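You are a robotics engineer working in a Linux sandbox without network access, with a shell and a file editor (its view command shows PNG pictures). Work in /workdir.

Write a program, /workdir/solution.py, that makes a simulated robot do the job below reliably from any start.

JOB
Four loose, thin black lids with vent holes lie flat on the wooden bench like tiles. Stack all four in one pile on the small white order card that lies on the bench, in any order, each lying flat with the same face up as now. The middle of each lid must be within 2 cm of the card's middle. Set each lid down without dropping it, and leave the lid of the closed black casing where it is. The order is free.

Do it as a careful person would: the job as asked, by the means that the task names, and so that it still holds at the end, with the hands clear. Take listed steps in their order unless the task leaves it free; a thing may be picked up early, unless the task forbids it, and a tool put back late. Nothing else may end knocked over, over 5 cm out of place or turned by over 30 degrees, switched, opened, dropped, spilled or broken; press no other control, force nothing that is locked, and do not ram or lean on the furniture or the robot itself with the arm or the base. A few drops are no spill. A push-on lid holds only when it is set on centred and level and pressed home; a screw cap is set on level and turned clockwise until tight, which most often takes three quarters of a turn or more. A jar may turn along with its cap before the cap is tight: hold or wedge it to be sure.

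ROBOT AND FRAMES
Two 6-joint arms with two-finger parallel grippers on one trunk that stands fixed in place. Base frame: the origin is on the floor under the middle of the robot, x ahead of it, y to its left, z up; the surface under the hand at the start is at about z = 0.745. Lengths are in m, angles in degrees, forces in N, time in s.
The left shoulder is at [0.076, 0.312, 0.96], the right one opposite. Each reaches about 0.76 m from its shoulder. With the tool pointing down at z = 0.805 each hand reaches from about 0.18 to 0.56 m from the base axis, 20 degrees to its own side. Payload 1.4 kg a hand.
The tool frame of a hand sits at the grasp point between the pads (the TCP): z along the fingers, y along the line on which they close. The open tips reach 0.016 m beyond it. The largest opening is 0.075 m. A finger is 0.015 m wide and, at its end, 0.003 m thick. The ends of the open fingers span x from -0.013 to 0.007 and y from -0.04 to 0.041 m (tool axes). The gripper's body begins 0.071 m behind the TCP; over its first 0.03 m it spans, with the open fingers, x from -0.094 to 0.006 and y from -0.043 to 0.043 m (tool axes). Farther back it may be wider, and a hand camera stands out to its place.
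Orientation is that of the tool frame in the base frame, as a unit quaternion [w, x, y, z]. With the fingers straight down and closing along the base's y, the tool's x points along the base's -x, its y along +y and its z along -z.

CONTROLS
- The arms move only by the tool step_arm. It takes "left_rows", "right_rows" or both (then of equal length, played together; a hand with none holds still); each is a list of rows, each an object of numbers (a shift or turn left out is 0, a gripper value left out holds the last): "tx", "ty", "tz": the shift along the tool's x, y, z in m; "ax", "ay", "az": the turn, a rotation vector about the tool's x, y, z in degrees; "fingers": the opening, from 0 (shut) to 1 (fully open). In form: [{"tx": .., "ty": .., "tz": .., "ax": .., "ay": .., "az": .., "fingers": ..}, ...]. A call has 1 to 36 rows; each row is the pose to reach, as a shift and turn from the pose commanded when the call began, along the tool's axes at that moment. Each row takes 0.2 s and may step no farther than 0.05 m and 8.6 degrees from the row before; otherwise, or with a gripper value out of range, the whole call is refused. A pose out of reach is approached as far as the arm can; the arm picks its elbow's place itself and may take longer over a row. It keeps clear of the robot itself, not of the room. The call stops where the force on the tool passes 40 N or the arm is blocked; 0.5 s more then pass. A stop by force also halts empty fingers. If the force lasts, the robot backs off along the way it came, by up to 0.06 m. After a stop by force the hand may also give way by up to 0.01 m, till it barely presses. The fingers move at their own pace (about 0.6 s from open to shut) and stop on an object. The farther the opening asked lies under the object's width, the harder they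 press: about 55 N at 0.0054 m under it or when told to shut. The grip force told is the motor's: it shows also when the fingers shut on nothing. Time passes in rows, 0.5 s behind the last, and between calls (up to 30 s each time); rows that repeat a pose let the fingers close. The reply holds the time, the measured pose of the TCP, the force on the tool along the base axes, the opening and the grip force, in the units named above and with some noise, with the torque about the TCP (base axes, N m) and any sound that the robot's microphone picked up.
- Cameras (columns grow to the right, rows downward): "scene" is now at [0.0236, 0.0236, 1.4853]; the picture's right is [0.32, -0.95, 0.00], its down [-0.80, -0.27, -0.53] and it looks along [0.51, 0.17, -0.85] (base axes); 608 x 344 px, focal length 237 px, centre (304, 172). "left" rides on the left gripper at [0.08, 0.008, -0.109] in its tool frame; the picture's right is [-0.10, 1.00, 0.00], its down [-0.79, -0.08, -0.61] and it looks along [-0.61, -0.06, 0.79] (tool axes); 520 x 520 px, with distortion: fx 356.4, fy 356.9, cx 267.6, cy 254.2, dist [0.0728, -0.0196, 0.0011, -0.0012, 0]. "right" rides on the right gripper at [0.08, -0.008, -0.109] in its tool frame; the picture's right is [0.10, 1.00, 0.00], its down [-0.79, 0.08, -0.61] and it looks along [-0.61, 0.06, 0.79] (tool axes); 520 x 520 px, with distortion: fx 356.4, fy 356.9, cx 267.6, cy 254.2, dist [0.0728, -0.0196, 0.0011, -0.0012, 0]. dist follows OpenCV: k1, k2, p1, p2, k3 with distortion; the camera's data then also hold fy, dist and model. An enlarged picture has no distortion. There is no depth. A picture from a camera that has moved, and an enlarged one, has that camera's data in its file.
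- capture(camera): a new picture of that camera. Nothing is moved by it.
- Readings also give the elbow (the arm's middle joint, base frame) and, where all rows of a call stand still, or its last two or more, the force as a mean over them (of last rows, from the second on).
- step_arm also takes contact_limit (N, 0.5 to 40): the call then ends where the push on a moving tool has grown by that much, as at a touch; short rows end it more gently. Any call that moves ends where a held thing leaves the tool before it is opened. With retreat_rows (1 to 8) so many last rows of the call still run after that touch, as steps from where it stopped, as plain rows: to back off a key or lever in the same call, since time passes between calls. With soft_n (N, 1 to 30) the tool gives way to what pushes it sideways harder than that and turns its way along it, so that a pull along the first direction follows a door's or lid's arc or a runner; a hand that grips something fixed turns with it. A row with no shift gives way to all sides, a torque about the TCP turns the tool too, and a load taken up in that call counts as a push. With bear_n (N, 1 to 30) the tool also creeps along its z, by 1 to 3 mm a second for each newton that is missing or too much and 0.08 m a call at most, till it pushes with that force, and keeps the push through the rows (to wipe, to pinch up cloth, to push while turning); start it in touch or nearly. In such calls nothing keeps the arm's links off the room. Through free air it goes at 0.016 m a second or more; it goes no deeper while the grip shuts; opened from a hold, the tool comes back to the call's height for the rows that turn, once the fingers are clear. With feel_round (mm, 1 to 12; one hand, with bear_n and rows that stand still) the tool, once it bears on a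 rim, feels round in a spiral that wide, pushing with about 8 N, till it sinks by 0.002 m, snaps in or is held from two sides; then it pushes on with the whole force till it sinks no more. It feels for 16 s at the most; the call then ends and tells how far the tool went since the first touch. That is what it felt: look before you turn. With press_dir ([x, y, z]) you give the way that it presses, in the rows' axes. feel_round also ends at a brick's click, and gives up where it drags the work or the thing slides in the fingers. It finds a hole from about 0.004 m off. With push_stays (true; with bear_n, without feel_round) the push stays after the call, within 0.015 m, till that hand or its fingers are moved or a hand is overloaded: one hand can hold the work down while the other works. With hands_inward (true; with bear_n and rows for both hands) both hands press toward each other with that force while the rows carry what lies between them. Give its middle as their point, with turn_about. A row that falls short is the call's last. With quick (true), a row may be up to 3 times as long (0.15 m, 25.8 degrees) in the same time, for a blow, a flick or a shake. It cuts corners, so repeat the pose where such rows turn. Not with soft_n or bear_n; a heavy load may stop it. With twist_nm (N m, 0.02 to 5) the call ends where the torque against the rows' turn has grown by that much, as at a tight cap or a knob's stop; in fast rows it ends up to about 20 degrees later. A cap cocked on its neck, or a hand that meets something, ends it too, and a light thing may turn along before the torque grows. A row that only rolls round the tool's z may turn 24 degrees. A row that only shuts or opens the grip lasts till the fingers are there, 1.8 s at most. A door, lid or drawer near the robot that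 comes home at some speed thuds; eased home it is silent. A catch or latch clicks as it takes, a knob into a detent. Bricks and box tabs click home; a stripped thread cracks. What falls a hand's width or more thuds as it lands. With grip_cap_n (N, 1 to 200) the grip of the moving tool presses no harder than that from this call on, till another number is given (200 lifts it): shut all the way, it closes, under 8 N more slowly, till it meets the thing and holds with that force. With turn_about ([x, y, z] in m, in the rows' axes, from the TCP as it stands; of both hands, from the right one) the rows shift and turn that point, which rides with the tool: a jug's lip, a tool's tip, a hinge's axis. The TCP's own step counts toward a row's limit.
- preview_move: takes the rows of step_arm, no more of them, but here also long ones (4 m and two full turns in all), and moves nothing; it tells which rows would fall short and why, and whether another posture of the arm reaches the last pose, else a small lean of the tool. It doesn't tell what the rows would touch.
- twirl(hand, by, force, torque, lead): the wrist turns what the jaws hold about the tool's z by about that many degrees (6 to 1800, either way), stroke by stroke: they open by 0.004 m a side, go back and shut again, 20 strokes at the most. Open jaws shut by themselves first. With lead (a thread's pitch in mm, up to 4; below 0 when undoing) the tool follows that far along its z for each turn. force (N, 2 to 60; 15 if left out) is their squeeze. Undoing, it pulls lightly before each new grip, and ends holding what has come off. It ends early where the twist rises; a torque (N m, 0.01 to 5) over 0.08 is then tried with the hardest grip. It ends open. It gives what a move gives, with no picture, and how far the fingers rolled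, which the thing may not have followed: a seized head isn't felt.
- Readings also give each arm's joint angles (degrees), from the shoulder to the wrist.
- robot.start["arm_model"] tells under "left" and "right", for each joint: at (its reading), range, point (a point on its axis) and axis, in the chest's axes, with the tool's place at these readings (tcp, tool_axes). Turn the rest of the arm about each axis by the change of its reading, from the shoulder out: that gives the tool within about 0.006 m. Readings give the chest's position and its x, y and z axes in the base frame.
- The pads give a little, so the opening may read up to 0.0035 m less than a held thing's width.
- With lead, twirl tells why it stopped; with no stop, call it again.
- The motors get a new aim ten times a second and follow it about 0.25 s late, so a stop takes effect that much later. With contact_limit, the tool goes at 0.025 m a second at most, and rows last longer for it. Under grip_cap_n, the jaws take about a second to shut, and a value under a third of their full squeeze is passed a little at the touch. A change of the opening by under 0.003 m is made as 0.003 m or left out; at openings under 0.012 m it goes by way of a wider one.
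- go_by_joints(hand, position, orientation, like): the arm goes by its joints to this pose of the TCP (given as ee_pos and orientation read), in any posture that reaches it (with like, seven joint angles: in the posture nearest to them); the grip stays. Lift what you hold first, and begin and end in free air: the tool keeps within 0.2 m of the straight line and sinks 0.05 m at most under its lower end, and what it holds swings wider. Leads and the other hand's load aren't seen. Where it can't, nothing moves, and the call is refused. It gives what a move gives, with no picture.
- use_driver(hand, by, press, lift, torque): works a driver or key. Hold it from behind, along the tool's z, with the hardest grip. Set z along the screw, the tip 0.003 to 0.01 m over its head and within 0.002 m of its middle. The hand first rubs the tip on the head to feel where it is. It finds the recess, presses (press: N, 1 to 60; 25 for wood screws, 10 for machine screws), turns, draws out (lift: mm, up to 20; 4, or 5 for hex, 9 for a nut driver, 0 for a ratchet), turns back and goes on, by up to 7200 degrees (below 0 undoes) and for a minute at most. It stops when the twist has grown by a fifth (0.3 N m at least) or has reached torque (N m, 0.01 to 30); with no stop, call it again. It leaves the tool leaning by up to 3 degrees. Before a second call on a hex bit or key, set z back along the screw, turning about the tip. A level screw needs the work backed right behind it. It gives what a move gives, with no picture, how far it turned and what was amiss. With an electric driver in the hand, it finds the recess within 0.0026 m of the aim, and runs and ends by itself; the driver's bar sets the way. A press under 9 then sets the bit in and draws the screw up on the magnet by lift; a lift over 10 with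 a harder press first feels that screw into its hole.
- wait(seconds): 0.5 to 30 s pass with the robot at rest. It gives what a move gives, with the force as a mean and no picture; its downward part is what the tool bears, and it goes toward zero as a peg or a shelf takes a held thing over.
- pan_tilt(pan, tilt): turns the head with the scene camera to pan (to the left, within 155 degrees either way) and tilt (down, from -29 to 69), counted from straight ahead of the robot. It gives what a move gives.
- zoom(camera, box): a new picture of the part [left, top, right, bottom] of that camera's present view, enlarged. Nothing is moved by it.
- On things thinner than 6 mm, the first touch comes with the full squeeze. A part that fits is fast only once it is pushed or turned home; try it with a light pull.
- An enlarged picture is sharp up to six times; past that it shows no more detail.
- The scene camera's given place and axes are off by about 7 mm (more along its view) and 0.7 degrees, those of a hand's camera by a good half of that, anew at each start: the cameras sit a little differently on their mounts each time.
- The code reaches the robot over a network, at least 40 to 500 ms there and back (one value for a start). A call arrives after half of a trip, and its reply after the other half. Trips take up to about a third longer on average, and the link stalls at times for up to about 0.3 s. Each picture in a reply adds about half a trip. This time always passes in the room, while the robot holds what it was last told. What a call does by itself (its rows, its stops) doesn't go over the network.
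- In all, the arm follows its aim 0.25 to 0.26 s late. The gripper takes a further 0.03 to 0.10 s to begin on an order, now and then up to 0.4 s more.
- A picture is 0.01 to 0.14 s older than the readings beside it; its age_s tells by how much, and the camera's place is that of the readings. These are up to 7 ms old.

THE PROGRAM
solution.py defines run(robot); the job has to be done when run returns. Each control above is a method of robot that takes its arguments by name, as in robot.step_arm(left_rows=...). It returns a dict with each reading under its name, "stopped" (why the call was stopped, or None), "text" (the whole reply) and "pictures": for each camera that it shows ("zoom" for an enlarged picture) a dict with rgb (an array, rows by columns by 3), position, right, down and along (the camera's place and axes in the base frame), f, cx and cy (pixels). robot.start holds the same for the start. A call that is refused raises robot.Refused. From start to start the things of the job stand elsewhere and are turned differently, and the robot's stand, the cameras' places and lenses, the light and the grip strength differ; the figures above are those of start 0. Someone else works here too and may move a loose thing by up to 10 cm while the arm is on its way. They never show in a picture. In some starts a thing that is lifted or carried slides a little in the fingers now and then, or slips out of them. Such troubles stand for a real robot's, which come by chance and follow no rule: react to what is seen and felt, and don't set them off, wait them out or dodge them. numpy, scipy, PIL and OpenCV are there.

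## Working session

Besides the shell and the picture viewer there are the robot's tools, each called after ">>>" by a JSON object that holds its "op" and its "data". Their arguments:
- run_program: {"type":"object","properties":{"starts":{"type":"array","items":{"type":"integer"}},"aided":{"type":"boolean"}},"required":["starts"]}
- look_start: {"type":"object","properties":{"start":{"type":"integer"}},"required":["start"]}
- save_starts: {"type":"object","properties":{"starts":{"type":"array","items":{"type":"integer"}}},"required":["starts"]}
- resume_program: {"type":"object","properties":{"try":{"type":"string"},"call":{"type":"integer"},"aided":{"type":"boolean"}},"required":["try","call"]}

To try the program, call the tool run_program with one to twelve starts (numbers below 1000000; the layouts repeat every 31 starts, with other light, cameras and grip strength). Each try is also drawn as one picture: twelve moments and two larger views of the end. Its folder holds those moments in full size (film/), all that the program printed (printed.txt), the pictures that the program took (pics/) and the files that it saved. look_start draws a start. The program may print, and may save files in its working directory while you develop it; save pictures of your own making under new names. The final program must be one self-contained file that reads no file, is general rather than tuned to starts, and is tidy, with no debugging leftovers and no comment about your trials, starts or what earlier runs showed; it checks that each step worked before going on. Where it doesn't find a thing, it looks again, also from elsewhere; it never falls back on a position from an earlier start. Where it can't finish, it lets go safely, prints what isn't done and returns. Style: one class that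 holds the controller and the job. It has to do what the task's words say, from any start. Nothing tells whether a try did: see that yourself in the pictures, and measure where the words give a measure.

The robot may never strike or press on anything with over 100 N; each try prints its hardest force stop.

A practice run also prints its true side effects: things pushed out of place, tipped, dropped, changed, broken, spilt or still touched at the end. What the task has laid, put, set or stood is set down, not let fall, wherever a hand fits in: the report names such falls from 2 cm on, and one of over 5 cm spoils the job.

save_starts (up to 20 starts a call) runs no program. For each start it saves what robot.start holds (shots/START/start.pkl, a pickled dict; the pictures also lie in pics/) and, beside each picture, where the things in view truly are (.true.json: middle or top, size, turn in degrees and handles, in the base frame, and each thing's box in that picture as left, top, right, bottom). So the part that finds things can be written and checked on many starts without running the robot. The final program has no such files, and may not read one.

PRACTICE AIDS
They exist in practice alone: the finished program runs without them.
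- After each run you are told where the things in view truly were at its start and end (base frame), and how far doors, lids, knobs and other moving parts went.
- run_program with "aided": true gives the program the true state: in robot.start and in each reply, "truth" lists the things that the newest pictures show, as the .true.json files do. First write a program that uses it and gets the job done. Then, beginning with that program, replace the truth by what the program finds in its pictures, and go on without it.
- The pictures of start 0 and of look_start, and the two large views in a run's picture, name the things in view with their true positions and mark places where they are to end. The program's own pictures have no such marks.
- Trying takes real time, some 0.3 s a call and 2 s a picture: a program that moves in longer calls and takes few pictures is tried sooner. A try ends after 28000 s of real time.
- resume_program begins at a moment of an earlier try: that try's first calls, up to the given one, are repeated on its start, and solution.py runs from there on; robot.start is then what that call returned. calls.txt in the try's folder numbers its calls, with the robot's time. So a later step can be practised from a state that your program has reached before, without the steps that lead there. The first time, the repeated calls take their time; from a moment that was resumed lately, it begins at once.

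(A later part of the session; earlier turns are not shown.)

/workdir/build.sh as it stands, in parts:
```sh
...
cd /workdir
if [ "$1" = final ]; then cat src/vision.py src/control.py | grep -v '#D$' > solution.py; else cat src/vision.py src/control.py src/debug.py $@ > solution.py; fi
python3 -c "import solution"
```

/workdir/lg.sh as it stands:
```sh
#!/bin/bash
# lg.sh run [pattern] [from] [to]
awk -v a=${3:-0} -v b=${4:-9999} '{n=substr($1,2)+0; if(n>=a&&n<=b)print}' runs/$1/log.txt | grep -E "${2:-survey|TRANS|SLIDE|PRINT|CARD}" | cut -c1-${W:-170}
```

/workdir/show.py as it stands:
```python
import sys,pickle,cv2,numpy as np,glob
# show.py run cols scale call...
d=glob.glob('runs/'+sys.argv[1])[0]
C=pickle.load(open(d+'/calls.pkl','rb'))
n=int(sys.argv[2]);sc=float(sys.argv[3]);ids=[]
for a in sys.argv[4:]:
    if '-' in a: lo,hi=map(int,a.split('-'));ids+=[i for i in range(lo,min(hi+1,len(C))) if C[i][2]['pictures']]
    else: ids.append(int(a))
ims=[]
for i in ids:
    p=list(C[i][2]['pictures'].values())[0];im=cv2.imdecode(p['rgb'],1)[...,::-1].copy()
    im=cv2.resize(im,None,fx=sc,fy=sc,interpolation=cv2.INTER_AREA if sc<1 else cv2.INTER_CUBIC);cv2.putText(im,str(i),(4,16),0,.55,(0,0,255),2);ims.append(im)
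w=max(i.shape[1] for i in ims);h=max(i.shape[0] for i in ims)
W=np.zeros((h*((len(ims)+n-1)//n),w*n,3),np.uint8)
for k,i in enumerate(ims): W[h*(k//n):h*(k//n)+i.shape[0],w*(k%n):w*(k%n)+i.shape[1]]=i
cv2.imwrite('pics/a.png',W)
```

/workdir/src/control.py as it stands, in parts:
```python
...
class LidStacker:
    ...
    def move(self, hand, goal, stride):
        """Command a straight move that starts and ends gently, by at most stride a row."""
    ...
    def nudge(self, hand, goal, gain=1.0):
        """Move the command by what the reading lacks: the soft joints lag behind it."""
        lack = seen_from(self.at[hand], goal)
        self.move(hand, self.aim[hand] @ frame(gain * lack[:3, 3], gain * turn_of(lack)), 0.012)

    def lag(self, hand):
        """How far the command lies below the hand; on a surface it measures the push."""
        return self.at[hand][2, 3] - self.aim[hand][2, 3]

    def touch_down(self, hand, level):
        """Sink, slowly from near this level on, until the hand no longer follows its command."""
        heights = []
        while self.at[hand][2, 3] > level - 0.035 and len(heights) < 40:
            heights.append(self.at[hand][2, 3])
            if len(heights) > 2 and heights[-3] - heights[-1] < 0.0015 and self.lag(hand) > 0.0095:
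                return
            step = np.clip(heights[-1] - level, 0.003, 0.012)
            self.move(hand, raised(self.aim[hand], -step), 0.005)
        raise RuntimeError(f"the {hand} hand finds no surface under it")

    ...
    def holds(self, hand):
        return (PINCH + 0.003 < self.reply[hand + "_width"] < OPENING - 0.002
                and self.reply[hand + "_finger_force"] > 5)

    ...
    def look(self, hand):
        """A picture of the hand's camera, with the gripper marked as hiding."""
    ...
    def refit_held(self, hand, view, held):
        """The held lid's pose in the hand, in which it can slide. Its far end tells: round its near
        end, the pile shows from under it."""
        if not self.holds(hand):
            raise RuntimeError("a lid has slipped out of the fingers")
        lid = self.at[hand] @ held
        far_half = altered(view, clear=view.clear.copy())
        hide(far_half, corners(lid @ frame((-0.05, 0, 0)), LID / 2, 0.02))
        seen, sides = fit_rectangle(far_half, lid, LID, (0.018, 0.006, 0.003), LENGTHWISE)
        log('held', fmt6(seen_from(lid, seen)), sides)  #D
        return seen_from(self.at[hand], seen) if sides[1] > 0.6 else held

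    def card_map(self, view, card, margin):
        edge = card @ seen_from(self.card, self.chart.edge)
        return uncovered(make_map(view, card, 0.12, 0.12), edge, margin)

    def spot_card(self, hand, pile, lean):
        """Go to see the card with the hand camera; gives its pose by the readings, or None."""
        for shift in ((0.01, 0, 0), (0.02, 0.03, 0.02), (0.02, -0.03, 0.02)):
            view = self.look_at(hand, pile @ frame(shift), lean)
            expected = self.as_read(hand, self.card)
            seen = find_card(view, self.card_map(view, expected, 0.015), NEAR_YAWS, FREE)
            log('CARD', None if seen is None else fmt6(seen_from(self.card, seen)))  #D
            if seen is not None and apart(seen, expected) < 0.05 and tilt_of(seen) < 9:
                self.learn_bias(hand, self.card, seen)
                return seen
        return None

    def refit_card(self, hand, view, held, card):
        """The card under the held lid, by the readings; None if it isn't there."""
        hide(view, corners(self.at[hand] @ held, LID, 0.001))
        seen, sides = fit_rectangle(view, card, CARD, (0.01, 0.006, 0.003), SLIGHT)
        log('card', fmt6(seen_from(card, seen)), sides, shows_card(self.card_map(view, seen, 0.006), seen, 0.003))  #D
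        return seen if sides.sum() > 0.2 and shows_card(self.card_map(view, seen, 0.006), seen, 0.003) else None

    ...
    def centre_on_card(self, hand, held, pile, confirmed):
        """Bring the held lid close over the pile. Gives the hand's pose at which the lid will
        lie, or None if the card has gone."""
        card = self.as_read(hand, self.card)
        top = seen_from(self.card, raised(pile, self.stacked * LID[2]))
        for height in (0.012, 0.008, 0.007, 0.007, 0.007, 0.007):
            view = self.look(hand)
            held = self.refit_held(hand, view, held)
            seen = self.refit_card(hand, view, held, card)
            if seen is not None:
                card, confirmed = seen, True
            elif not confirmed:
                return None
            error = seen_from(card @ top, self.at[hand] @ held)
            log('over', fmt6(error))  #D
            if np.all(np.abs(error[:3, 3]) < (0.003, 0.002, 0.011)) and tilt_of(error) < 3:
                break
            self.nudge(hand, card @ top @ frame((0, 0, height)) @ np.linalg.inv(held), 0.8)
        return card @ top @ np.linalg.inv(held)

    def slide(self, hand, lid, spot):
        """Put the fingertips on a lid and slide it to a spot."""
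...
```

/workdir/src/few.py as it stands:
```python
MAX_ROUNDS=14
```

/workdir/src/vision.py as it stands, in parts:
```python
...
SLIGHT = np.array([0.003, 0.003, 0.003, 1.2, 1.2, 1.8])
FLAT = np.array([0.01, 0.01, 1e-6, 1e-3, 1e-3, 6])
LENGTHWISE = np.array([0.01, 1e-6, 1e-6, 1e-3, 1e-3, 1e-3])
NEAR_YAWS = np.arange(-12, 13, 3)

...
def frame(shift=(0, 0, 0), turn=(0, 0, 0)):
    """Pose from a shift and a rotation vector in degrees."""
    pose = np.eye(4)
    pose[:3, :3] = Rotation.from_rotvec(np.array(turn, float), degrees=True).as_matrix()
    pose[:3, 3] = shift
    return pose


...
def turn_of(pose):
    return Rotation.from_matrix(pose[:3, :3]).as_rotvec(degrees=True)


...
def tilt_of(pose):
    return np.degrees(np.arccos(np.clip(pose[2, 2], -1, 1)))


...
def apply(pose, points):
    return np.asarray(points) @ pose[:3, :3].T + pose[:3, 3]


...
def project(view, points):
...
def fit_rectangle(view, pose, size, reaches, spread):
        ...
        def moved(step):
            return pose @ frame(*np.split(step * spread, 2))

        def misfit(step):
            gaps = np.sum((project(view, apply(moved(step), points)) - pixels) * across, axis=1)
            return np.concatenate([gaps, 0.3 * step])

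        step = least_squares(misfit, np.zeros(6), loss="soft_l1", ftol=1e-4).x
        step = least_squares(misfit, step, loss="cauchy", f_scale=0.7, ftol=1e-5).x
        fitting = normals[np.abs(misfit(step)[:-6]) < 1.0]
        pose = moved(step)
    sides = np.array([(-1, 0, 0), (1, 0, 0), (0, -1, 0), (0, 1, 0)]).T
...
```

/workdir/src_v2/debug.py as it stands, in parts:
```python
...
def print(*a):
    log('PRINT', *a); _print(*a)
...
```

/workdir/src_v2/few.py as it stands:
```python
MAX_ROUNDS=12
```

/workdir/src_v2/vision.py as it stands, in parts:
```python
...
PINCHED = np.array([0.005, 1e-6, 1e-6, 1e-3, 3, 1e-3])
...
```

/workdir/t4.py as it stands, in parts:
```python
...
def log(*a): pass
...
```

View /workdir/pics/a.png

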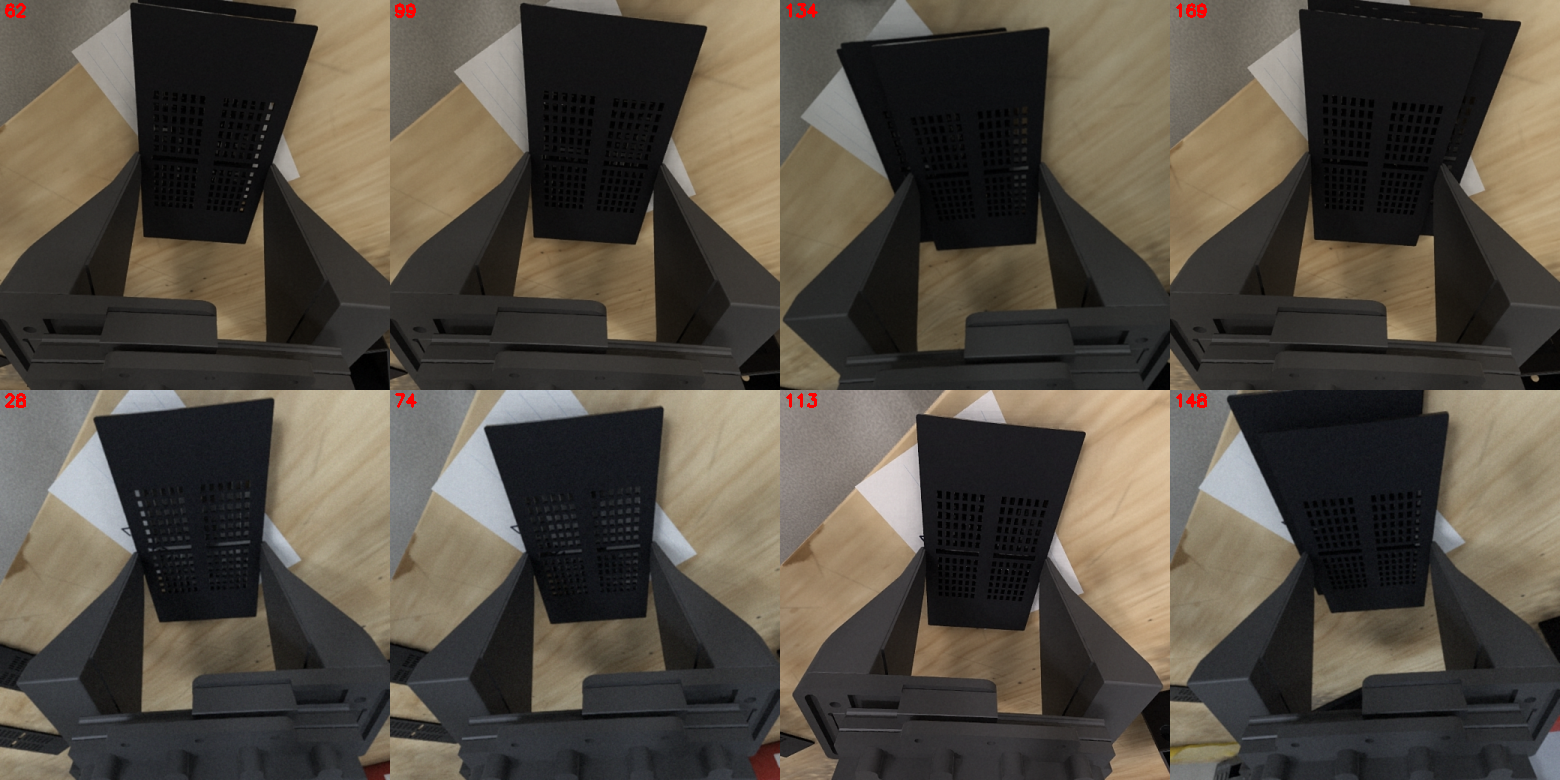

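```bash
cd /workdir && python3 - <<'E'
s=open('src/vision.py').read()
s=s.replace('''LENGTHWISE = np.array([0.01, 1e-6, 1e-6, 1e-3, 1e-3, 1e-3])
''','''PINCHED = np.array([0.01, 0, 0, 0, 6, 0])
''')
s=s.replace('''FLAT = np.array([0.01, 0.01, 1e-6, 1e-3, 1e-3, 6])
''','''LEVEL = np.array([0.004, 0.004, 0.001, 0, 0, 0.5])
FLAT = np.array([0.01, 0.01, 0, 0, 0, 6])
''')
s=s.replace('''        def misfit(step):
            gaps = np.sum((project(view, apply(moved(step), points)) - pixels) * across, axis=1)
            return np.concatenate([gaps, 0.3 * step])

        step = least_squares(misfit, np.zeros(6), loss="soft_l1", ftol=1e-4).x
        step = least_squares(misfit, step, loss="cauchy", f_scale=0.7, ftol=1e-5).x
        fitting = normals[np.abs(misfit(step)[:-6]) < 1.0]
''','''        def gaps(step):
            return np.sum((project(view, apply(moved(step), points)) - pixels) * across, axis=1)

        def misfit(step, damping):
            gap = gaps(step)
            return np.concatenate([gap / (1 + gap ** 2) ** damping, step])

        step = np.zeros(6)
        for damping in (0.25, 0.45):        # stray edges count less and less
            step = least_squares(misfit, step, args=(damping,), method="lm", ftol=1e-5).x
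        fitting = normals[np.abs(gaps(step)) < 1.0]
''')
open('src/vision.py','w').write(s)
s=open('src/control.py').read()
s=s.replace('''        self.move(hand, self.aim[hand] @ frame(gain * lack[:3, 3], gain * turn_of(lack)), 0.012)
''','''        aim = self.aim[hand] @ frame(gain * lack[:3, 3], gain * turn_of(lack))
        aim[:3, 3] = np.clip(aim[:3, 3], goal[:3, 3] - 0.015, goal[:3, 3] + 0.015)
        self.move(hand, aim, 0.012)
''')
s=s.replace('''            if len(heights) > 2 and heights[-3] - heights[-1] < 0.0015 and self.lag(hand) > 0.0095:
''','''            resting = len(heights) > 2 and heights[-3] - heights[-1] < 0.0015
            if self.lag(hand) > (0.0095 if resting else 0.02):
''')
s=s.replace('''        """The held lid's pose in the hand, in which it can slide. Its far end tells: round its near
        end, the pile shows from under it."""
        if not self.holds(hand):
            raise RuntimeError("a lid has slipped out of the fingers")
''','''        """The held lid's pose in the hand, in which it can slide and tip. Its far half tells: round
        its near end, the pile shows from under it."""
''')
s=s.replace("(0.018, 0.006, 0.003), LENGTHWISE)","(0.018, 0.006, 0.003), PINCHED)")
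s=s.replace("(0.01, 0.006, 0.003), SLIGHT)","(0.01, 0.006, 0.003), LEVEL)")
s=s.replace('''    def card_map(self, view, card, margin):''','''    def card_map(self, view, card):''').replace("0.12, 0.12), edge, margin)","0.12, 0.12), edge, 0.022)")
s=s.replace("card_map(view, expected, 0.015)","card_map(view, expected)").replace("card_map(view, seen, 0.006)","card_map(view, seen)")
s=s.replace('''        for height in (0.012, 0.008, 0.007, 0.007, 0.007, 0.007):
            view = self.look(hand)
            held = self.refit_held(hand, view, held)
''','''        for step, height in enumerate((0.013, 0.01, 0.009, 0.009, 0.009, 0.009)):
            if not self.holds(hand):
                raise RuntimeError("a lid has slipped out of the fingers")
            view = self.look(hand)
            if step == 0:
                held = self.refit_held(hand, view, held)
''')
s=s.replace("(0.003, 0.002, 0.011)) and tilt_of(error) < 3","(0.003, 0.0025, 0.014)) and tilt_of(error) < 3")
open('src/control.py','w').write(s)
E
python3 t4.py | cut -c1-140 | head -14; bash build.sh src/few.py
cat > summ.py <<'E'
import sys,glob,re,json,numpy as np,os
for d in sorted(glob.glob('runs/'+sys.argv[1]+'*'),key=lambda d:int(d.split('start')[1])):
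    L=open(d+'/log.txt').read().split('\n')
    c=lambda k:sum(k in l for l in L)
    print(d[5:],L[-2].split()[0],'T',c('TRANSFER'),'S',c('SLIDE'),'CARDnone',c('CARD None'),'cardF',sum(' card (' in l and 'False' in l for l in L),'over',c(' over '),'steps',[int(l.split('steps')[1].split()[0]) for l in L if 'CONTACT' in l],'lean',[int(float(l.split('lean')[1].split()[0])) for l in L if 'CONTACT' in l],[l.split('PRINT ')[1][:40] for l in L if 'PRINT' in l and 'All four' not in l])
E
ls runs/010_start6
```

```text
004_start0/ edge 0.319 card [ 2. -7.] 4 [ 4. -4.] 0.23 [  5. -15.] 0.26 [ 4. -5.] 0.29 [ 3. -9.] 0.31 1.6 other glow 0.000
005_start15 edge 0.316 card [ 7. -5.] 4 [ 8. -5.] 0.22 [ 8. -5.] 0.29 [ 8. -5.] 0.28 [ 7. -5.] 0.35 1.5 other glow 0.004
005_start16 edge 0.393 card [24. -2.] 4 [ 26. -11.] 0.26 [24.  1.] 0.31 [25. -7.] 0.26 [26.  3.] 0.18 1.6 other glow 0.001
005_start17 edge 0.299 card [-2. 11.] 4 [ 1. 12.] 0.18 [-2. 11.] 0.25 [ 0. 11.] 0.28 [-3. 14.] 0.22 1.5 other glow 0.009
005_start8/ edge 0.328 card [ -6. -14.] 4 [ -8. -11.] 0.19 [-13.  -9.] 0.15 [ -1. -16.] 0.18 [ -4. -14.] 0.23 1.3 other glow 0.002
006_start0 edge 0.319 card [ 2. -7.] 4 [ 3. -5.] 0.21 [  4. -15.] 0.26 [ 3. -5.] 0.27 [ 3. -9.] 0.32 1.5 other glow 0.000
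007_start4 edge 0.333 card [-8.  3.] 4 [-9.  2.] 0.24 [-7.  3.] 0.23 [-6.  3.] 0.22 [-8.  2.] 0.26 1.5 other glow 0.004
008_start16 edge 0.393 card [24. -2.] 4 [ 26. -11.] 0.25 [26.  3.] 0.21 [24.  1.] 0.31 [25. -7.] 0.27 1.6 other glow 0.031
008_start3 edge 0.387 card [8. 3.] 4 [ 8. -5.] 0.29 [ 9. -2.] 0.27 [13.  8.] 0.29 [11.  7.] 0.30 1.4 other glow 0.027
008_start4 edge 0.333 card [-8.  3.] 4 [-9.  2.] 0.21 [-7.  3.] 0.22 [-8.  2.] 0.25 [-5.  3.] 0.22 1.5 other glow 0.004
008_start8 edge 0.328 card [ -6. -14.] 4 [ -8. -11.] 0.18 [-12.  -9.] 0.14 [ -1. -16.] 0.22 [ -4. -14.] 0.24 1.5 other glow 0.003
009_start1 edge 0.307 card [12. -3.] 4 [13. -3.] 0.20 [12. -3.] 0.21 [11. -5.] 0.29 [12. -4.] 0.22 1.7 other glow 0.008
009_start10 edge 0.36 card [-2. 11.] 4 [-1. 12.] 0.27 [-0. 11.] 0.32 [-0. 11.] 0.29 [-1. 11.] 0.34 1.6 other glow 0.009
009_start11 edge 0.322 card [ 9. -7.] 4 [ 12. -10.] 0.21 [ 5. -7.] 0.24 [10. -9.] 0.33 [ 3. -3.] 0.26 1.6 other glow 0.012
calls.pkl
calls.txt
film
film.png
log.txt
pics
printed.txt
solution.py
```

>>> {"op": "run_program", "data": {"starts": [31,32,33,34,35,36,37,41,43,47,48,39]}}

```text
start 31: the program ran to its end; ended at 276 s after 216 calls; force stops 0; side effects: none; picture: runs/011_start31/film.png
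truly, at the start (base frame, m): vented lid middle [0.53, 0.279, 0.747], turned -89.0 degrees; job card middle [0.442, 0.065, 0.745], turned -19.0 degrees; vented lid middle [0.497, 0.189, 0.747], turned -89.0 degrees; vented lid middle [0.369, -0.07, 0.747], turned -89.0 degrees; vented lid middle [0.389, -0.243, 0.747], turned -89.0 degrees; prepared casing middle [0.661, 0.471, 0.768], turned -1.0 degrees; first brass insert of the left prepared casing middle [0.684, 0.511, 0.76], slid to 0.0 (shut 0.0, open 0.005); parts scale middle [0.651, 0.711, 0.754], turned -89.0 degrees; small casing middle [0.685, 0.067, 0.768], turned -98.0 degrees; top tool cabinet drawer middle [0.471, 0.522, 0.525], slid to 0.0 (shut 0.0, open 0.335)
truly, at the end (base frame, m): vented lid middle [0.445, 0.061, 0.754], turned -75.0 degrees; job card middle [0.442, 0.065, 0.745], turned -19.0 degrees; vented lid middle [0.444, 0.063, 0.747], turned -75.0 degrees; vented lid middle [0.444, 0.066, 0.75], turned -76.0 degrees; vented lid middle [0.44, 0.064, 0.757], turned -75.0 degrees; parts scale tare button middle [0.566, 0.654, 0.764], slid to -0.0 (shut 0.0, open 0.002)
truly, parts that move: first brass insert of the left prepared casing slides from 0 (shut) to 5 (open) mm: 0 at the start, 0 to 0 on the way, 0 at the end; top tool cabinet drawer slides from 0 (shut) to 335 (open) mm: 0 at the start, 0 to 0 on the way, 0 at the end; parts scale tare button slides from 0 (shut) to 2 (open) mm: -0 at the start, -0 to -0 on the way, -0 at the end; press power switch turns from -12 (shut) to 12 (open) degrees: -12 at the start, -12 to -12 on the way, -12 at the end
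Trouble: a fingertip has not come down beside the lid.
Trouble: a fingertip has not come down beside the lid.
All four lids are stacked on the card.

start 32: the program ran to its end; ended at 233 s after 155 calls; force stops 0; side effects: none; picture: runs/011_start32/film.png
truly, at the start (base frame, m): vented lid middle [0.444, 0.189, 0.747], turned -90.0 degrees; job card middle [0.443, 0.003, 0.745], turned 0.0 degrees; vented lid middle [0.425, 0.082, 0.747], turned -90.0 degrees; vented lid middle [0.38, -0.113, 0.747], turned -90.0 degrees; vented lid middle [0.374, -0.215, 0.747], turned -90.0 degrees; prepared casing middle [0.651, 0.437, 0.768], turned -2.0 degrees
truly, at the end (base frame, m): vented lid middle [0.44, 0.004, 0.754], turned -46.0 degrees; job card middle [0.443, 0.003, 0.745], turned 0.0 degrees; vented lid middle [0.439, 0.005, 0.747], turned -46.0 degrees; vented lid middle [0.437, 0.008, 0.75], turned -46.0 degrees; vented lid middle [0.444, 0.006, 0.757], turned -46.0 degrees; parts scale tare button middle [0.561, 0.622, 0.764], slid to -0.0 (shut 0.0, open 0.002)
truly, parts that move: parts scale tare button slides from 0 (shut) to 2 (open) mm: -0 at the start, -0 to -0 on the way, -0 at the end; top tool cabinet drawer slides from 0 (shut) to 335 (open) mm: 0 at the start, 0 to 0 on the way, 0 at the end; press power switch turns from -12 (shut) to 12 (open) degrees: -12 at the start, -12 to -12 on the way, -12 at the end
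All four lids are stacked on the card.

start 33: the program ran to its end; ended at 209 s after 166 calls; force stops 0; side effects: none; picture: runs/011_start33/film.png
truly, at the start (base frame, m): vented lid middle [0.388, 0.278, 0.747], turned -89.0 degrees; job card middle [0.449, -0.005, 0.745], turned -98.0 degrees; vented lid middle [0.422, 0.097, 0.747], turned -89.0 degrees; vented lid middle [0.36, -0.223, 0.747], turned -89.0 degrees; vented lid middle [0.369, -0.314, 0.747], turned -89.0 degrees; small casing middle [0.656, 0.142, 0.768], turned -85.0 degrees; prepared casing middle [0.653, 0.297, 0.768], turned 4.0 degrees; small casing middle [0.668, 0.042, 0.768], turned -98.0 degrees; rough large casing middle [0.677, -0.328, 0.785], turned 94.0 degrees; prepared casing middle [0.645, 0.447, 0.768], turned -1.0 degrees
truly, at the end (base frame, m): vented lid middle [0.448, -0.004, 0.754], turned -90.0 degrees; job card middle [0.449, -0.004, 0.745], turned -98.0 degrees; vented lid middle [0.449, -0.005, 0.747], turned -91.0 degrees; vented lid middle [0.45, 0.0, 0.75], turned -91.0 degrees; vented lid middle [0.447, -0.006, 0.757], turned -90.0 degrees; parts scale tare button middle [0.55, 0.63, 0.764], slid to -0.0 (shut 0.0, open 0.002)
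truly, parts that move: parts scale tare button slides from 0 (shut) to 2 (open) mm: -0 at the start, -0 to -0 on the way, -0 at the end; top tool cabinet drawer slides from 0 (shut) to 335 (open) mm: 0 at the start, 0 to 0 on the way, 0 at the end; press power switch turns from -12 (shut) to 12 (open) degrees: -12 at the start, -12 to -12 on the way, -12 at the end; first brass insert of the right prepared casing slides from 0 (shut) to 5 (open) mm: 0 at the start, 0 to 0 on the way, 0 at the end; second tool cabinet drawer slides from 0 (shut) to 335 (open) mm: 0 at the start, 0 to 0 on the way, 0 at the end
All four lids are stacked on the card.

start 34: the program ran to its end; ended at 208 s after 153 calls; force stops 0; side effects: none; picture: runs/011_start34/film.png
truly, at the start (base frame, m): vented lid middle [0.641, 0.207, 0.747], turned -97.0 degrees; job card middle [0.444, 0.002, 0.745], turned 45.0 degrees; vented lid middle [0.545, 0.145, 0.747], turned -97.0 degrees; vented lid middle [0.464, -0.21, 0.747], turned -97.0 degrees; vented lid middle [0.418, -0.334, 0.747], turned -97.0 degrees
truly, at the end (base frame, m): vented lid middle [0.449, -0.001, 0.754], turned -93.0 degrees; job card middle [0.444, 0.003, 0.745], turned 45.0 degrees; vented lid middle [0.445, -0.001, 0.747], turned -90.0 degrees; vented lid middle [0.445, 0.007, 0.75], turned -91.0 degrees; vented lid middle [0.443, 0.004, 0.757], turned -92.0 degrees
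truly, parts that move: parts scale tare button slides from 0 (shut) to 2 (open) mm: -0 at the start, -0 to -0 on the way, -0 at the end; top tool cabinet drawer slides from 0 (shut) to 335 (open) mm: 0 at the start, 0 to 0 on the way, 0 at the end; press power switch turns from -12 (shut) to 12 (open) degrees: -12 at the start, -12 to -12 on the way, -12 at the end
All four lids are stacked on the card.

start 35: the program ran to its end; ended at 332 s after 218 calls; force stops 0; side effects: none; picture: runs/011_start35/film.png
truly, at the start (base frame, m): vented lid middle [0.528, 0.18, 0.747], turned -96.0 degrees; job card middle [0.497, -0.063, 0.745], turned 147.0 degrees; vented lid middle [0.557, 0.04, 0.747], turned -96.0 degrees; vented lid middle [0.392, -0.229, 0.747], turned -96.0 degrees; vented lid middle [0.385, -0.328, 0.747], turned -96.0 degrees
truly, at the end (base frame, m): vented lid middle [0.498, -0.067, 0.754], turned -85.0 degrees; job card middle [0.497, -0.062, 0.745], turned 147.0 degrees; vented lid middle [0.501, -0.059, 0.747], turned -87.0 degrees; vented lid middle [0.497, -0.06, 0.75], turned -86.0 degrees; vented lid middle [0.497, -0.063, 0.757], turned -87.0 degrees
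truly, parts that move: parts scale tare button slides from 0 (shut) to 2 (open) mm: -0 at the start, -0 to -0 on the way, -0 at the end; top tool cabinet drawer slides from 0 (shut) to 335 (open) mm: 0 at the start, 0 to 0 on the way, 0 at the end; press power switch turns from -12 (shut) to 12 (open) degrees: -12 at the start, -12 to -12 on the way, -12 at the end
Trouble: the card is not where the scene camera saw it.
All four lids are stacked on the card.

start 36: the program ran to its end; ended at 225 s after 152 calls; force stops 0; side effects: none; picture: runs/011_start36/film.png
truly, at the start (base frame, m): vented lid middle [0.51, 0.271, 0.747], turned -85.0 degrees; job card middle [0.442, 0.028, 0.745], turned 125.0 degrees; vented lid middle [0.412, 0.154, 0.747], turned -85.0 degrees; vented lid middle [0.454, -0.193, 0.747], turned -85.0 degrees; vented lid middle [0.531, -0.365, 0.747], turned -85.0 degrees; parts scale tare button middle [0.584, 0.655, 0.764], slid to -0.0 (shut 0.0, open 0.002)
truly, at the end (base frame, m): vented lid middle [0.441, 0.026, 0.754], turned -89.0 degrees; job card middle [0.442, 0.028, 0.745], turned 126.0 degrees; vented lid middle [0.443, 0.025, 0.747], turned -90.0 degrees; vented lid middle [0.444, 0.029, 0.75], turned -90.0 degrees; vented lid middle [0.442, 0.027, 0.757], turned -89.0 degrees
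truly, parts that move: parts scale tare button slides from 0 (shut) to 2 (open) mm: -0 at the start, -0 to -0 on the way, -0 at the end; top tool cabinet drawer slides from 0 (shut) to 335 (open) mm: 0 at the start, 0 to 0 on the way, 0 at the end; press power switch turns from -12 (shut) to 12 (open) degrees: -12 at the start, -12 to -12 on the way, -12 at the end
All four lids are stacked on the card.

start 37: the program ran to its end; ended at 201 s after 151 calls; force stops 0; side effects: none; picture: runs/011_start37/film.png
truly, at the start (base frame, m): vented lid middle [0.473, 0.336, 0.747], turned -86.0 degrees; job card middle [0.424, 0.092, 0.745], turned 178.0 degrees; vented lid middle [0.438, 0.214, 0.747], turned -86.0 degrees; vented lid middle [0.368, -0.135, 0.747], turned -86.0 degrees; vented lid middle [0.413, -0.32, 0.747], turned -86.0 degrees; prepared casing middle [0.628, 0.537, 0.768], turned 2.0 degrees; prepared casing middle [0.643, 0.388, 0.768], turned 7.0 degrees; top tool cabinet drawer middle [0.436, 0.579, 0.525], slid to 0.0 (shut 0.0, open 0.335); parts scale middle [0.607, 0.776, 0.754], turned -86.0 degrees; rough large casing middle [0.695, -0.236, 0.785], turned 97.0 degrees
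truly, at the end (base frame, m): vented lid middle [0.421, 0.093, 0.754], turned -58.0 degrees; job card middle [0.424, 0.092, 0.745], turned 178.0 degrees; vented lid middle [0.423, 0.091, 0.747], turned -57.0 degrees; vented lid middle [0.424, 0.094, 0.75], turned -58.0 degrees; vented lid middle [0.423, 0.092, 0.757], turned -57.0 degrees
truly, parts that move: top tool cabinet drawer slides from 0 (shut) to 335 (open) mm: 0 at the start, 0 to 0 on the way, 0 at the end; press power switch turns from -12 (shut) to 12 (open) degrees: -12 at the start, -12 to -12 on the way, -12 at the end
All four lids are stacked on the card.

start 41: the program ran to its end; ended at 269 s after 158 calls; force stops 0; side effects: none; picture: runs/011_start41/film.png
truly, at the start (base frame, m): vented lid middle [0.582, 0.211, 0.747], turned -91.0 degrees; job card middle [0.435, 0.022, 0.745], turned 170.0 degrees; vented lid middle [0.511, 0.109, 0.747], turned -91.0 degrees; vented lid middle [0.431, -0.187, 0.747], turned -91.0 degrees; vented lid middle [0.456, -0.35, 0.747], turned -91.0 degrees
truly, at the end (base frame, m): vented lid middle [0.438, 0.021, 0.754], turned -138.0 degrees; job card middle [0.435, 0.022, 0.745], turned 170.0 degrees; vented lid middle [0.437, 0.018, 0.747], turned -134.0 degrees; vented lid middle [0.438, 0.027, 0.75], turned -134.0 degrees; vented lid middle [0.436, 0.023, 0.757], turned 41.0 degrees
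truly, parts that move: parts scale tare button slides from 0 (shut) to 2 (open) mm: -0 at the start, -0 to -0 on the way, -0 at the end; top tool cabinet drawer slides from 0 (shut) to 335 (open) mm: 0 at the start, 0 to 0 on the way, 0 at the end; press power switch turns from -12 (shut) to 12 (open) degrees: -12 at the start, -12 to -12 on the way, -12 at the end
All four lids are stacked on the card.

start 43: the program ran to its end; ended at 220 s after 162 calls; force stops 0; side effects: none; picture: runs/011_start43/film.png
truly, at the start (base frame, m): vented lid middle [0.532, 0.323, 0.747], turned -90.0 degrees; job card middle [0.411, 0.022, 0.745], turned -5.0 degrees; vented lid middle [0.547, 0.106, 0.747], turned -90.0 degrees; vented lid middle [0.403, -0.166, 0.747], turned -90.0 degrees; vented lid middle [0.501, -0.411, 0.747], turned -90.0 degrees; small casing middle [0.715, 0.009, 0.768], turned -99.0 degrees; rough large casing middle [0.714, -0.361, 0.785], turned 93.0 degrees; small casing middle [0.706, 0.109, 0.768], turned -86.0 degrees
truly, at the end (base frame, m): vented lid middle [0.411, 0.019, 0.754], turned -129.0 degrees; job card middle [0.411, 0.022, 0.745], turned -4.0 degrees; vented lid middle [0.414, 0.019, 0.747], turned -129.0 degrees; vented lid middle [0.41, 0.022, 0.75], turned -129.0 degrees; vented lid middle [0.41, 0.023, 0.757], turned -129.0 degrees
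truly, parts that move: parts scale tare button slides from 0 (shut) to 2 (open) mm: -0 at the start, -0 to -0 on the way, -0 at the end; top tool cabinet drawer slides from 0 (shut) to 335 (open) mm: 0 at the start, 0 to 0 on the way, 0 at the end; press power switch turns from -12 (shut) to 12 (open) degrees: -12 at the start, -12 to -12 on the way, -12 at the end; second tool cabinet drawer slides from 0 (shut) to 335 (open) mm: 0 at the start, 0 to 0 on the way, 0 at the end
All four lids are stacked on the card.

start 47: the program ran to its end; ended at 206 s after 160 calls; force stops 0; side effects: none; picture: runs/011_start47/film.png
truly, at the start (base frame, m): vented lid middle [0.58, 0.319, 0.747], turned -85.0 degrees; job card middle [0.516, 0.08, 0.745], turned 5.0 degrees; vented lid middle [0.483, 0.166, 0.747], turned -85.0 degrees; vented lid middle [0.476, -0.141, 0.747], turned -85.0 degrees; vented lid middle [0.481, -0.277, 0.747], turned -85.0 degrees
truly, at the end (base frame, m): vented lid middle [0.516, 0.079, 0.754], turned -51.0 degrees; job card middle [0.515, 0.081, 0.745], turned 5.0 degrees; vented lid middle [0.513, 0.081, 0.747], turned -52.0 degrees; vented lid middle [0.519, 0.086, 0.75], turned -51.0 degrees; vented lid middle [0.518, 0.084, 0.757], turned -51.0 degrees
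truly, parts that move: top tool cabinet drawer slides from 0 (shut) to 335 (open) mm: 0 at the start, 0 to 0 on the way, 0 at the end; press power switch turns from -12 (shut) to 12 (open) degrees: -12 at the start, -12 to -12 on the way, -12 at the end; parts scale tare button slides from 0 (shut) to 2 (open) mm: -0 at the start, -0 to -0 on the way, -0 at the end
All four lids are stacked on the card.

start 48: the program ran to its end; ended at 203 s after 152 calls; force stops 0; side effects: none; picture: runs/011_start48/film.png
truly, at the start (base frame, m): vented lid middle [0.492, 0.291, 0.747], turned -91.0 degrees; job card middle [0.367, 0.07, 0.745], turned 147.0 degrees; vented lid middle [0.368, 0.18, 0.747], turned -91.0 degrees; vented lid middle [0.457, -0.139, 0.747], turned -91.0 degrees; vented lid middle [0.353, -0.287, 0.747], turned -91.0 degrees; small casing middle [0.661, 0.16, 0.768], turned -87.0 degrees; prepared casing middle [0.663, 0.315, 0.768], turned 2.0 degrees; small casing middle [0.669, 0.06, 0.768], turned -100.0 degrees; prepared casing middle [0.661, 0.465, 0.768], turned -3.0 degrees
truly, at the end (base frame, m): vented lid middle [0.368, 0.066, 0.754], turned -88.0 degrees; job card middle [0.367, 0.07, 0.745], turned 147.0 degrees; vented lid middle [0.366, 0.067, 0.747], turned -87.0 degrees; vented lid middle [0.365, 0.072, 0.75], turned -89.0 degrees; vented lid middle [0.366, 0.067, 0.757], turned -88.0 degrees; parts scale tare button middle [0.572, 0.651, 0.764], slid to -0.0 (shut 0.0, open 0.002)
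truly, parts that move: parts scale tare button slides from 0 (shut) to 2 (open) mm: -0 at the start, -0 to -0 on the way, -0 at the end; top tool cabinet drawer slides from 0 (shut) to 335 (open) mm: 0 at the start, 0 to 0 on the way, 0 at the end; press power switch turns from -12 (shut) to 12 (open) degrees: -12 at the start, -12 to -12 on the way, -12 at the end; second tool cabinet drawer slides from 0 (shut) to 335 (open) mm: 0 at the start, 0 to 0 on the way, 0 at the end
All four lids are stacked on the card.

start 39: the program ran to its end; ended at 233 s after 171 calls; force stops 0; side effects: none; picture: runs/011_start39/film.png
truly, at the start (base frame, m): vented lid middle [0.413, 0.224, 0.747], turned -91.0 degrees; job card middle [0.467, -0.006, 0.745], turned -102.0 degrees; vented lid middle [0.389, 0.155, 0.747], turned -91.0 degrees; vented lid middle [0.388, -0.195, 0.747], turned -91.0 degrees; vented lid middle [0.376, -0.414, 0.747], turned -91.0 degrees; small casing middle [0.694, 0.123, 0.768], turned -87.0 degrees; small casing middle [0.702, 0.023, 0.768], turned -100.0 degrees
truly, at the end (base frame, m): vented lid middle [0.467, -0.009, 0.757], turned -90.0 degrees; job card middle [0.467, -0.006, 0.745], turned -102.0 degrees; vented lid middle [0.466, -0.007, 0.754], turned -89.0 degrees; vented lid middle [0.465, -0.005, 0.747], turned -89.0 degrees; vented lid middle [0.468, -0.002, 0.75], turned -89.0 degrees
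truly, parts that move: parts scale tare button slides from 0 (shut) to 2 (open) mm: -0 at the start, -0 to -0 on the way, -0 at the end; top tool cabinet drawer slides from 0 (shut) to 335 (open) mm: 0 at the start, 0 to 0 on the way, 0 at the end; press power switch turns from -12 (shut) to 12 (open) degrees: -12 at the start, -12 to -12 on the way, -12 at the end
All four lids are stacked on the card.
```

```bash
cd /workdir; python3 summ.py 011; ./lg.sh 011_start31 'survey|mount|TRANS|CONTACT|PRINT'; ./lg.sh 011_start35 'survey|CARD|TRANS|card |PRINT|SLIDE'; ./lg.sh 011_start41
```

```text
011_start31 [216] T 6 S 0 CARDnone 0 cardF 0 over 9 steps [9, 5, 4, 4, 2, 3] lean [2, 2, 2, 2, 2, 16] ['Trouble: a fingertip has not come down b', 'Trouble: a fingertip has not come down b']
011_start32 [155] T 4 S 0 CARDnone 0 cardF 0 over 12 steps [3, 3, 3, 3] lean [2, 6, 2, 6] []
011_start33 [166] T 4 S 0 CARDnone 0 cardF 0 over 12 steps [4, 6, 5, 3] lean [8, 6, 8, 6] []
011_start34 [153] T 4 S 0 CARDnone 0 cardF 0 over 12 steps [3, 3, 3, 3] lean [12, 6, 30, 8] []
011_start35 [218] T 5 S 0 CARDnone 6 cardF 3 over 13 steps [3, 3, 3, 9, 6] lean [30, 12, 8, 30, 8] ['Trouble: the card is not where the scene']
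011_start36 [152] T 4 S 0 CARDnone 0 cardF 0 over 13 steps [3, 3, 2, 3] lean [2, 8, 2, 8] []
011_start37 [151] T 4 S 0 CARDnone 0 cardF 0 over 12 steps [3, 3, 3, 3] lean [2, 18, 2, 18] []
011_start39 [171] T 4 S 1 CARDnone 0 cardF 0 over 13 steps [3, 3, 3, 3] lean [10, 10, 12, 12] []
011_start41 [158] T 4 S 0 CARDnone 0 cardF 0 over 12 steps [3, 5, 2, 3] lean [6, 2, 16, 2] []
011_start43 [162] T 4 S 0 CARDnone 0 cardF 0 over 11 steps [6, 3, 3, 3] lean [14, 2, 2, 2] []
011_start47 [160] T 4 S 0 CARDnone 0 cardF 0 over 12 steps [3, 4, 3, 3] lean [10, 32, 14, 34] []
011_start48 [152] T 4 S 0 CARDnone 0 cardF 0 over 11 steps [3, 3, 4, 3] lean [2, 4, 2, 4] []
[4] survey 0 (445 62 -20) ['(537 277 1)', '(389 -246 0)', '(503 187 0)', '(371 -72 0)']
[6] mount left [0.43 0.35 0.75] (0.8 -2.4 7.6 | 0.0 0.0 0.0)
[8] TRANSFER left (503 187 0) (445 62 15)
[34] CONTACT left lean 2 steps 9 (1.4 0.5 1.1 | 0.1 0.2 0.3)
[53] survey 0 (445 62 -20) ['(537 277 1)', '(389 -246 0)', '(372 -72 0)', '(449 60 15)']
[55] TRANSFER left (372 -72 0) (445 62 15)
[76] CONTACT left lean 2 steps 5 (3.6 -3.6 2.0 | -1.5 -0.9 -0.1)
[76] PRINT Trouble: a fingertip has not come down beside the lid.
[80] survey 0 (445 62 -20) ['(537 277 1)', '(389 -246 0)', '(371 -72 0)', '(449 60 15)']
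[82] TRANSFER left (371 -72 0) (445 62 15)
[102] CONTACT left lean 2 steps 4 (3.2 -3.3 1.8 | -0.9 -0.9 -0.1)
[102] PRINT Trouble: a fingertip has not come down beside the lid.
[106] survey 0 (445 62 -20) ['(537 277 1)', '(389 -246 0)', '(371 -72 0)', '(449 60 15)']
[108] TRANSFER left (371 -72 0) (445 62 15)
[125] CONTACT left lean 2 steps 4 (1.5 -0.1 1.3 | -0.5 -0.0 0.1)
[143] survey 0 (445 63 -20) ['(537 277 1)', '(389 -246 0)', '(450 60 15)']
[145] TRANSFER left (537 277 1) (445 63 15)
[158] CONTACT left lean 2 steps 2 (2.1 -0.0 1.1 | -0.3 0.1 -0.0)
[178] survey 0 (445 63 -20) ['(449 62 14)', '(389 -246 0)']
[180] mount right [ 0.45 -0.38  0.75] (0.4 -3.6 -2.4 | 0.1 0.0 -0.1)
[182] TRANSFER right (389 -246 0) (445 63 14)
[196] CONTACT right lean 16 steps 3 (2.2 -0.7 0.5 | 0.0 -0.3 0.0)
[216] survey 0 (445 62 -20) ['(449 62 14)']
[216] PRINT All four lids are stacked on the card.
[4] survey 0 (496 -54 -33) ['(392 -221 -6)', '(557 48 -6)', '(385 -319 -6)', '(529 189 -6)']
[8] CARD None
[10] CARD None
[12] CARD None
[12] PRINT Trouble: the card is not where the scene camera saw it.
[15] survey 0 (496 -54 -33) ['(557 48 -6)', '(392 -221 -5)', '(385 -319 -6)', '(529 189 -6)']
[17] CARD None
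[19] CARD None
[21] CARD None
[21] TRANSFER left (557 48 -6) (496 -54 3)
[40] card (0.0 0.0 0.0 | 0.0 0.0 0.0) [0. 0. 0. 0.] False
[42] card (0.0 0.0 0.0 | 0.0 0.0 0.0) [0. 0. 0. 0.] False
[44] card (0.0 0.0 0.0 | 0.0 0.0 0.0) [0. 0. 0. 0.] False
[53] survey 0 (496 -54 -33) ['(392 -221 -6)', '(529 189 -6)', '(385 -319 -6)', '(504 -35 0)']
[57] CARD (2.5 1.6 4.9 | 1.9 -1.1 0.2)
[57] TRANSFER right (504 -35 0) (496 -54 3)
[76] card (1.0 -1.2 -0.3 | -0.0 0.0 -0.2) [0.56 0.03 0.43 0.28] True
[78] card (0.3 -0.0 0.0 | 0.0 0.0 -0.0) [0.56 0.09 0.43 0.28] True
[91] survey 0 (497 -54 -33) ['(392 -221 -6)', '(385 -319 -6)', '(529 189 -6)', '(501 -51 3)']
[93] CARD (2.5 1.4 4.5 | 2.0 -1.1 0.2)
[93] TRANSFER right (392 -221 -6) (497 -54 3)
[113] card (-0.6 -0.8 -1.5 | -0.0 0.0 0.1) [0.38 0.15 0.32 0.22] True
[115] card (-0.6 -0.1 -0.4 | 0.0 0.0 0.0) [0.53 0.09 0.4  0.3 ] True
[126] survey 0 (497 -54 -33) ['(500 -52 3)', '(385 -319 -6)', '(529 189 -6)']
[128] CARD (14.3 -21.6 12.0 | -0.5 -3.5 0.9)
[128] TRANSFER left (529 189 -6) (497 -54 3)
[160] card (-1.0 -0.9 -1.4 | 0.0 0.0 0.2) [0.5  0.09 0.08 0.23] True
[162] card (-0.2 -0.1 -0.1 | 0.0 0.0 0.0) [0.53 0.18 0.17 0.27] True
[164] card (-0.7 0.1 -0.0 | 0.0 -0.0 0.0) [0.62 0.18 0.35 0.3 ] True
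[175] survey 0 (497 -54 -33) ['(385 -319 -6)', '(501 -52 3)']
[177] CARD (2.0 1.5 4.6 | 2.2 -1.2 0.4)
[177] TRANSFER right (385 -319 -6) (497 -54 3)
[203] card (-0.3 -0.4 -1.4 | -0.0 0.0 0.1) [0.26 0.18 0.28 0.18] True
[205] card (-0.1 -0.3 -0.2 | -0.0 0.0 -0.0) [0.41 0.12 0.37 0.23] True
[207] card (-0.4 -0.3 0.3 | -0.0 0.0 -0.0) [0.56 0.03 0.4  0.32] True
[218] survey 0 (497 -54 -33) ['(502 -59 5)']
[218] PRINT All four lids are stacked on the card.
[4] survey 0 (436 21 -11) ['(451 -356 -1)', '(515 108 -2)', '(429 -190 -2)', '(589 211 -2)']
[8] CARD (-5.3 -10.8 3.0 | -5.1 0.5 3.0)
[8] TRANSFER left (515 108 -2) (436 21 -45)
[40] survey 0 (436 21 -10) ['(451 -356 -1)', '(429 -190 -2)', '(589 211 -2)', '(440 17 -45)']
[44] CARD (-4.6 1.3 1.5 | 0.6 1.3 -0.2)
[44] TRANSFER right (429 -190 -2) (436 21 -45)
[82] survey 0 (437 21 -10) ['(451 -356 -1)', '(589 211 -2)', '(439 23 -48)']
[84] CARD (-5.8 -11.1 6.4 | -4.9 0.5 1.9)
[84] TRANSFER left (589 211 -2) (437 21 -48)
[121] survey 0 (436 21 -10) ['(451 -356 -1)', '(444 19 -50)']
[123] CARD (-6.7 2.0 0.9 | 1.3 2.1 -0.2)
[123] TRANSFER right (451 -356 -1) (436 21 -50)
[158] survey 0 (436 21 -10) ['(447 21 -49)']
[158] PRINT All four lids are stacked on the card.
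```

```bash
cd /workdir && ./lg.sh 011_start31 . 60 76; ./lg.sh 011_start31 'refit' 10 34;  ./lg.sh 011_start35 'card\?|mount' 5 22; python3 show.py 011_start35 3 .9 8 10 12
```

```text
[60]    . l 73.7 at (363.5 -83.2 760.7 | -2.4 -4.0 -0.5) lag [ 0.4  3.1 -6. ] F [5.6, -7.2, -0.6] w 0.0749 0.1  
[61] refit (-0.3 0.1 0.5 | -0.1 -0.0 0.0) [0.97 1.   1.   0.95] hand (-3.1 -1.2 13.1 | 0.5 -1.6 0.2)
[62]    . l 74.9 at (363.3 -80.1 754.0 | -2.2 -3.9 -0.8) lag [-1.1  1.3 -4.9] F [1.5, -3.7, 0.1] w 0.0749 0.0  
[63] refit (-0.2 0.6 0.4 | -0.0 -0.0 0.0) [0.97 1.   0.83 0.95] hand (-3.1 1.7 6.6 | 0.6 -1.5 -0.1)
[64]    . l 76.1 at (362.8 -79.6 750.6 | -2.3 -4.0 -0.8) lag [-1.7  1.2 -5.8] F [-0.6, -0.6, -0.7] w 0.0749 0.0  
[65] refit (-0.3 0.1 0.4 | 0.2 0.0 -0.0) [1.   1.   0.76 0.95] hand (-3.6 2.2 3.0 | 0.3 -1.7 -0.1)
[66]    . l 77.3 at (361.5 -78.7 751.5 | -2.2 -3.8 -0.8) lag [-3.1  3.2 -5.7] F [-0.8, -0.3, -2.0] w 0.0749 0.1  
[67] refit (-0.3 -0.6 0.0 | -0.1 -0.1 -0.0) [1.   1.   0.75 0.95] hand (-4.5 3.1 3.8 | 0.7 -1.4 -0.1)
[68]    . l 78.5 at (364.0 -82.9 756.1 | -3.1 -4.4 -0.6) lag [-0.8  0.4 -4.8] F [4.1, -4.2, -1.9] w 0.0749 0.0  
[69] refit (0.5 -0.2 0.1 | 0.1 -0.1 0.1) [0.87 1.   1.   0.95] hand (-2.0 -0.6 7.9 | -0.4 -1.9 -0.0)
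[70]    . l 80.1 at (364.3 -84.6 753.4 | -3.6 -4.8 -0.8) lag [ -1.5   0.9 -10.5] F [-0.8, 0.4, 0.2] w 0.0749 0.1  
[71]    . l 81.3 at (365.8 -84.4 751.4 | -3.7 -5.0 -0.6) lag [ 0.   1.1 -5.2] F [1.3, -0.9, -0.3] w 0.0749 0.0  
[72]    . l 82.3 at (366.4 -85.2 750.8 | -3.9 -5.0 -0.6) lag [ 0.6  0.3 -1. ] F [1.8, -2.0, 0.3] w 0.0749 0.1  
[73]    . l 83.3 at (367.0 -85.7 750.3 | -4.0 -5.3 -0.6) lag [ 1.2 -0.2  1.5] F [0.8, -1.5, 1.2] w 0.0749 0.2  
[74]    . l 84.3 at (366.9 -85.8 750.0 | -4.0 -5.3 -0.6) lag [ 1.1 -0.3  4.2] F [1.8, -2.0, 2.6] w 0.0749 0.0  
[75]    . l 85.4 at (366.8 -85.8 749.8 | -4.0 -5.3 -0.6) lag [ 1.  -0.3  7. ] F [0.7, -1.9, 3.9] w 0.0749 0.1  
[76] refit (-0.2 0.6 -1.3 | 0.1 0.1 0.1) [0.45 1.   1.   0.59] hand (0.5 -3.5 2.6 | -1.5 -2.9 -0.0)
[76] CONTACT left lean 2 steps 5 (3.6 -3.6 2.0 | -1.5 -0.9 -0.1)
[76] PRINT Trouble: a fingertip has not come down beside the lid.
[12] refit (-1.0 2.6 -2.0 | -0.1 0.4 -0.0) [0.   1.   1.   0.97] hand (2.0 -4.4 33.8 | -0.7 -3.6 0.1)
[14] refit (-0.6 0.1 -0.1 | -0.1 -0.0 0.0) [0. 1. 1. 1.] hand (0.7 -2.2 21.0 | -0.3 -2.8 0.1)
[16] refit (-1.2 0.2 -0.1 | 0.3 -0.4 0.0) [0.45 1.   1.   1.  ] hand (-0.1 -0.9 14.7 | -0.5 -1.9 -0.3)
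[18] refit (-0.3 -0.3 0.6 | -0.1 0.0 -0.0) [0.9 1.  1.  1. ] hand (-2.4 -0.3 8.3 | -0.5 -1.9 -0.3)
[20] refit (-0.3 -0.2 0.0 | 0.1 0.1 -0.0) [1.   1.   0.83 1.  ] hand (-3.0 1.5 6.3 | -0.0 -2.0 -0.1)
[22] refit (-0.2 -0.5 0.1 | -0.2 -0.1 -0.1) [1.   1.   0.83 1.  ] hand (-3.0 1.5 6.4 | 0.1 -1.9 -0.1)
[24] refit (0.0 -0.5 -0.1 | 0.0 0.0 0.0) [1.   1.   0.83 1.  ] hand (-3.0 1.5 6.4 | 0.1 -1.9 -0.1)
[26] refit (-0.2 -0.5 0.0 | 0.1 -0.0 -0.1) [1.   0.97 0.83 1.  ] hand (-3.5 1.5 6.4 | 0.1 -1.8 0.0)
[28] refit (-0.1 -0.3 0.3 | 0.1 0.1 -0.1) [1.   1.   0.85 1.  ] hand (-3.7 1.6 7.3 | -0.0 -1.7 0.1)
[30] refit (0.1 -0.1 -0.3 | -0.2 -0.1 -0.0) [0.81 1.   1.   1.  ] hand (-1.6 0.9 9.1 | 0.1 -1.9 0.2)
[34] refit (-0.2 -0.0 -0.4 | 0.0 0.1 -0.0) [0.9  1.   0.83 0.88] hand (-1.6 0.5 1.8 | 0.1 -1.8 0.3)
[6] mount left [0.45 0.35 0.75] (-0.6 -1.1 0.8 | 0.0 -0.0 -0.1)
[15]    card? [1. 1. 1. 1.] True
```

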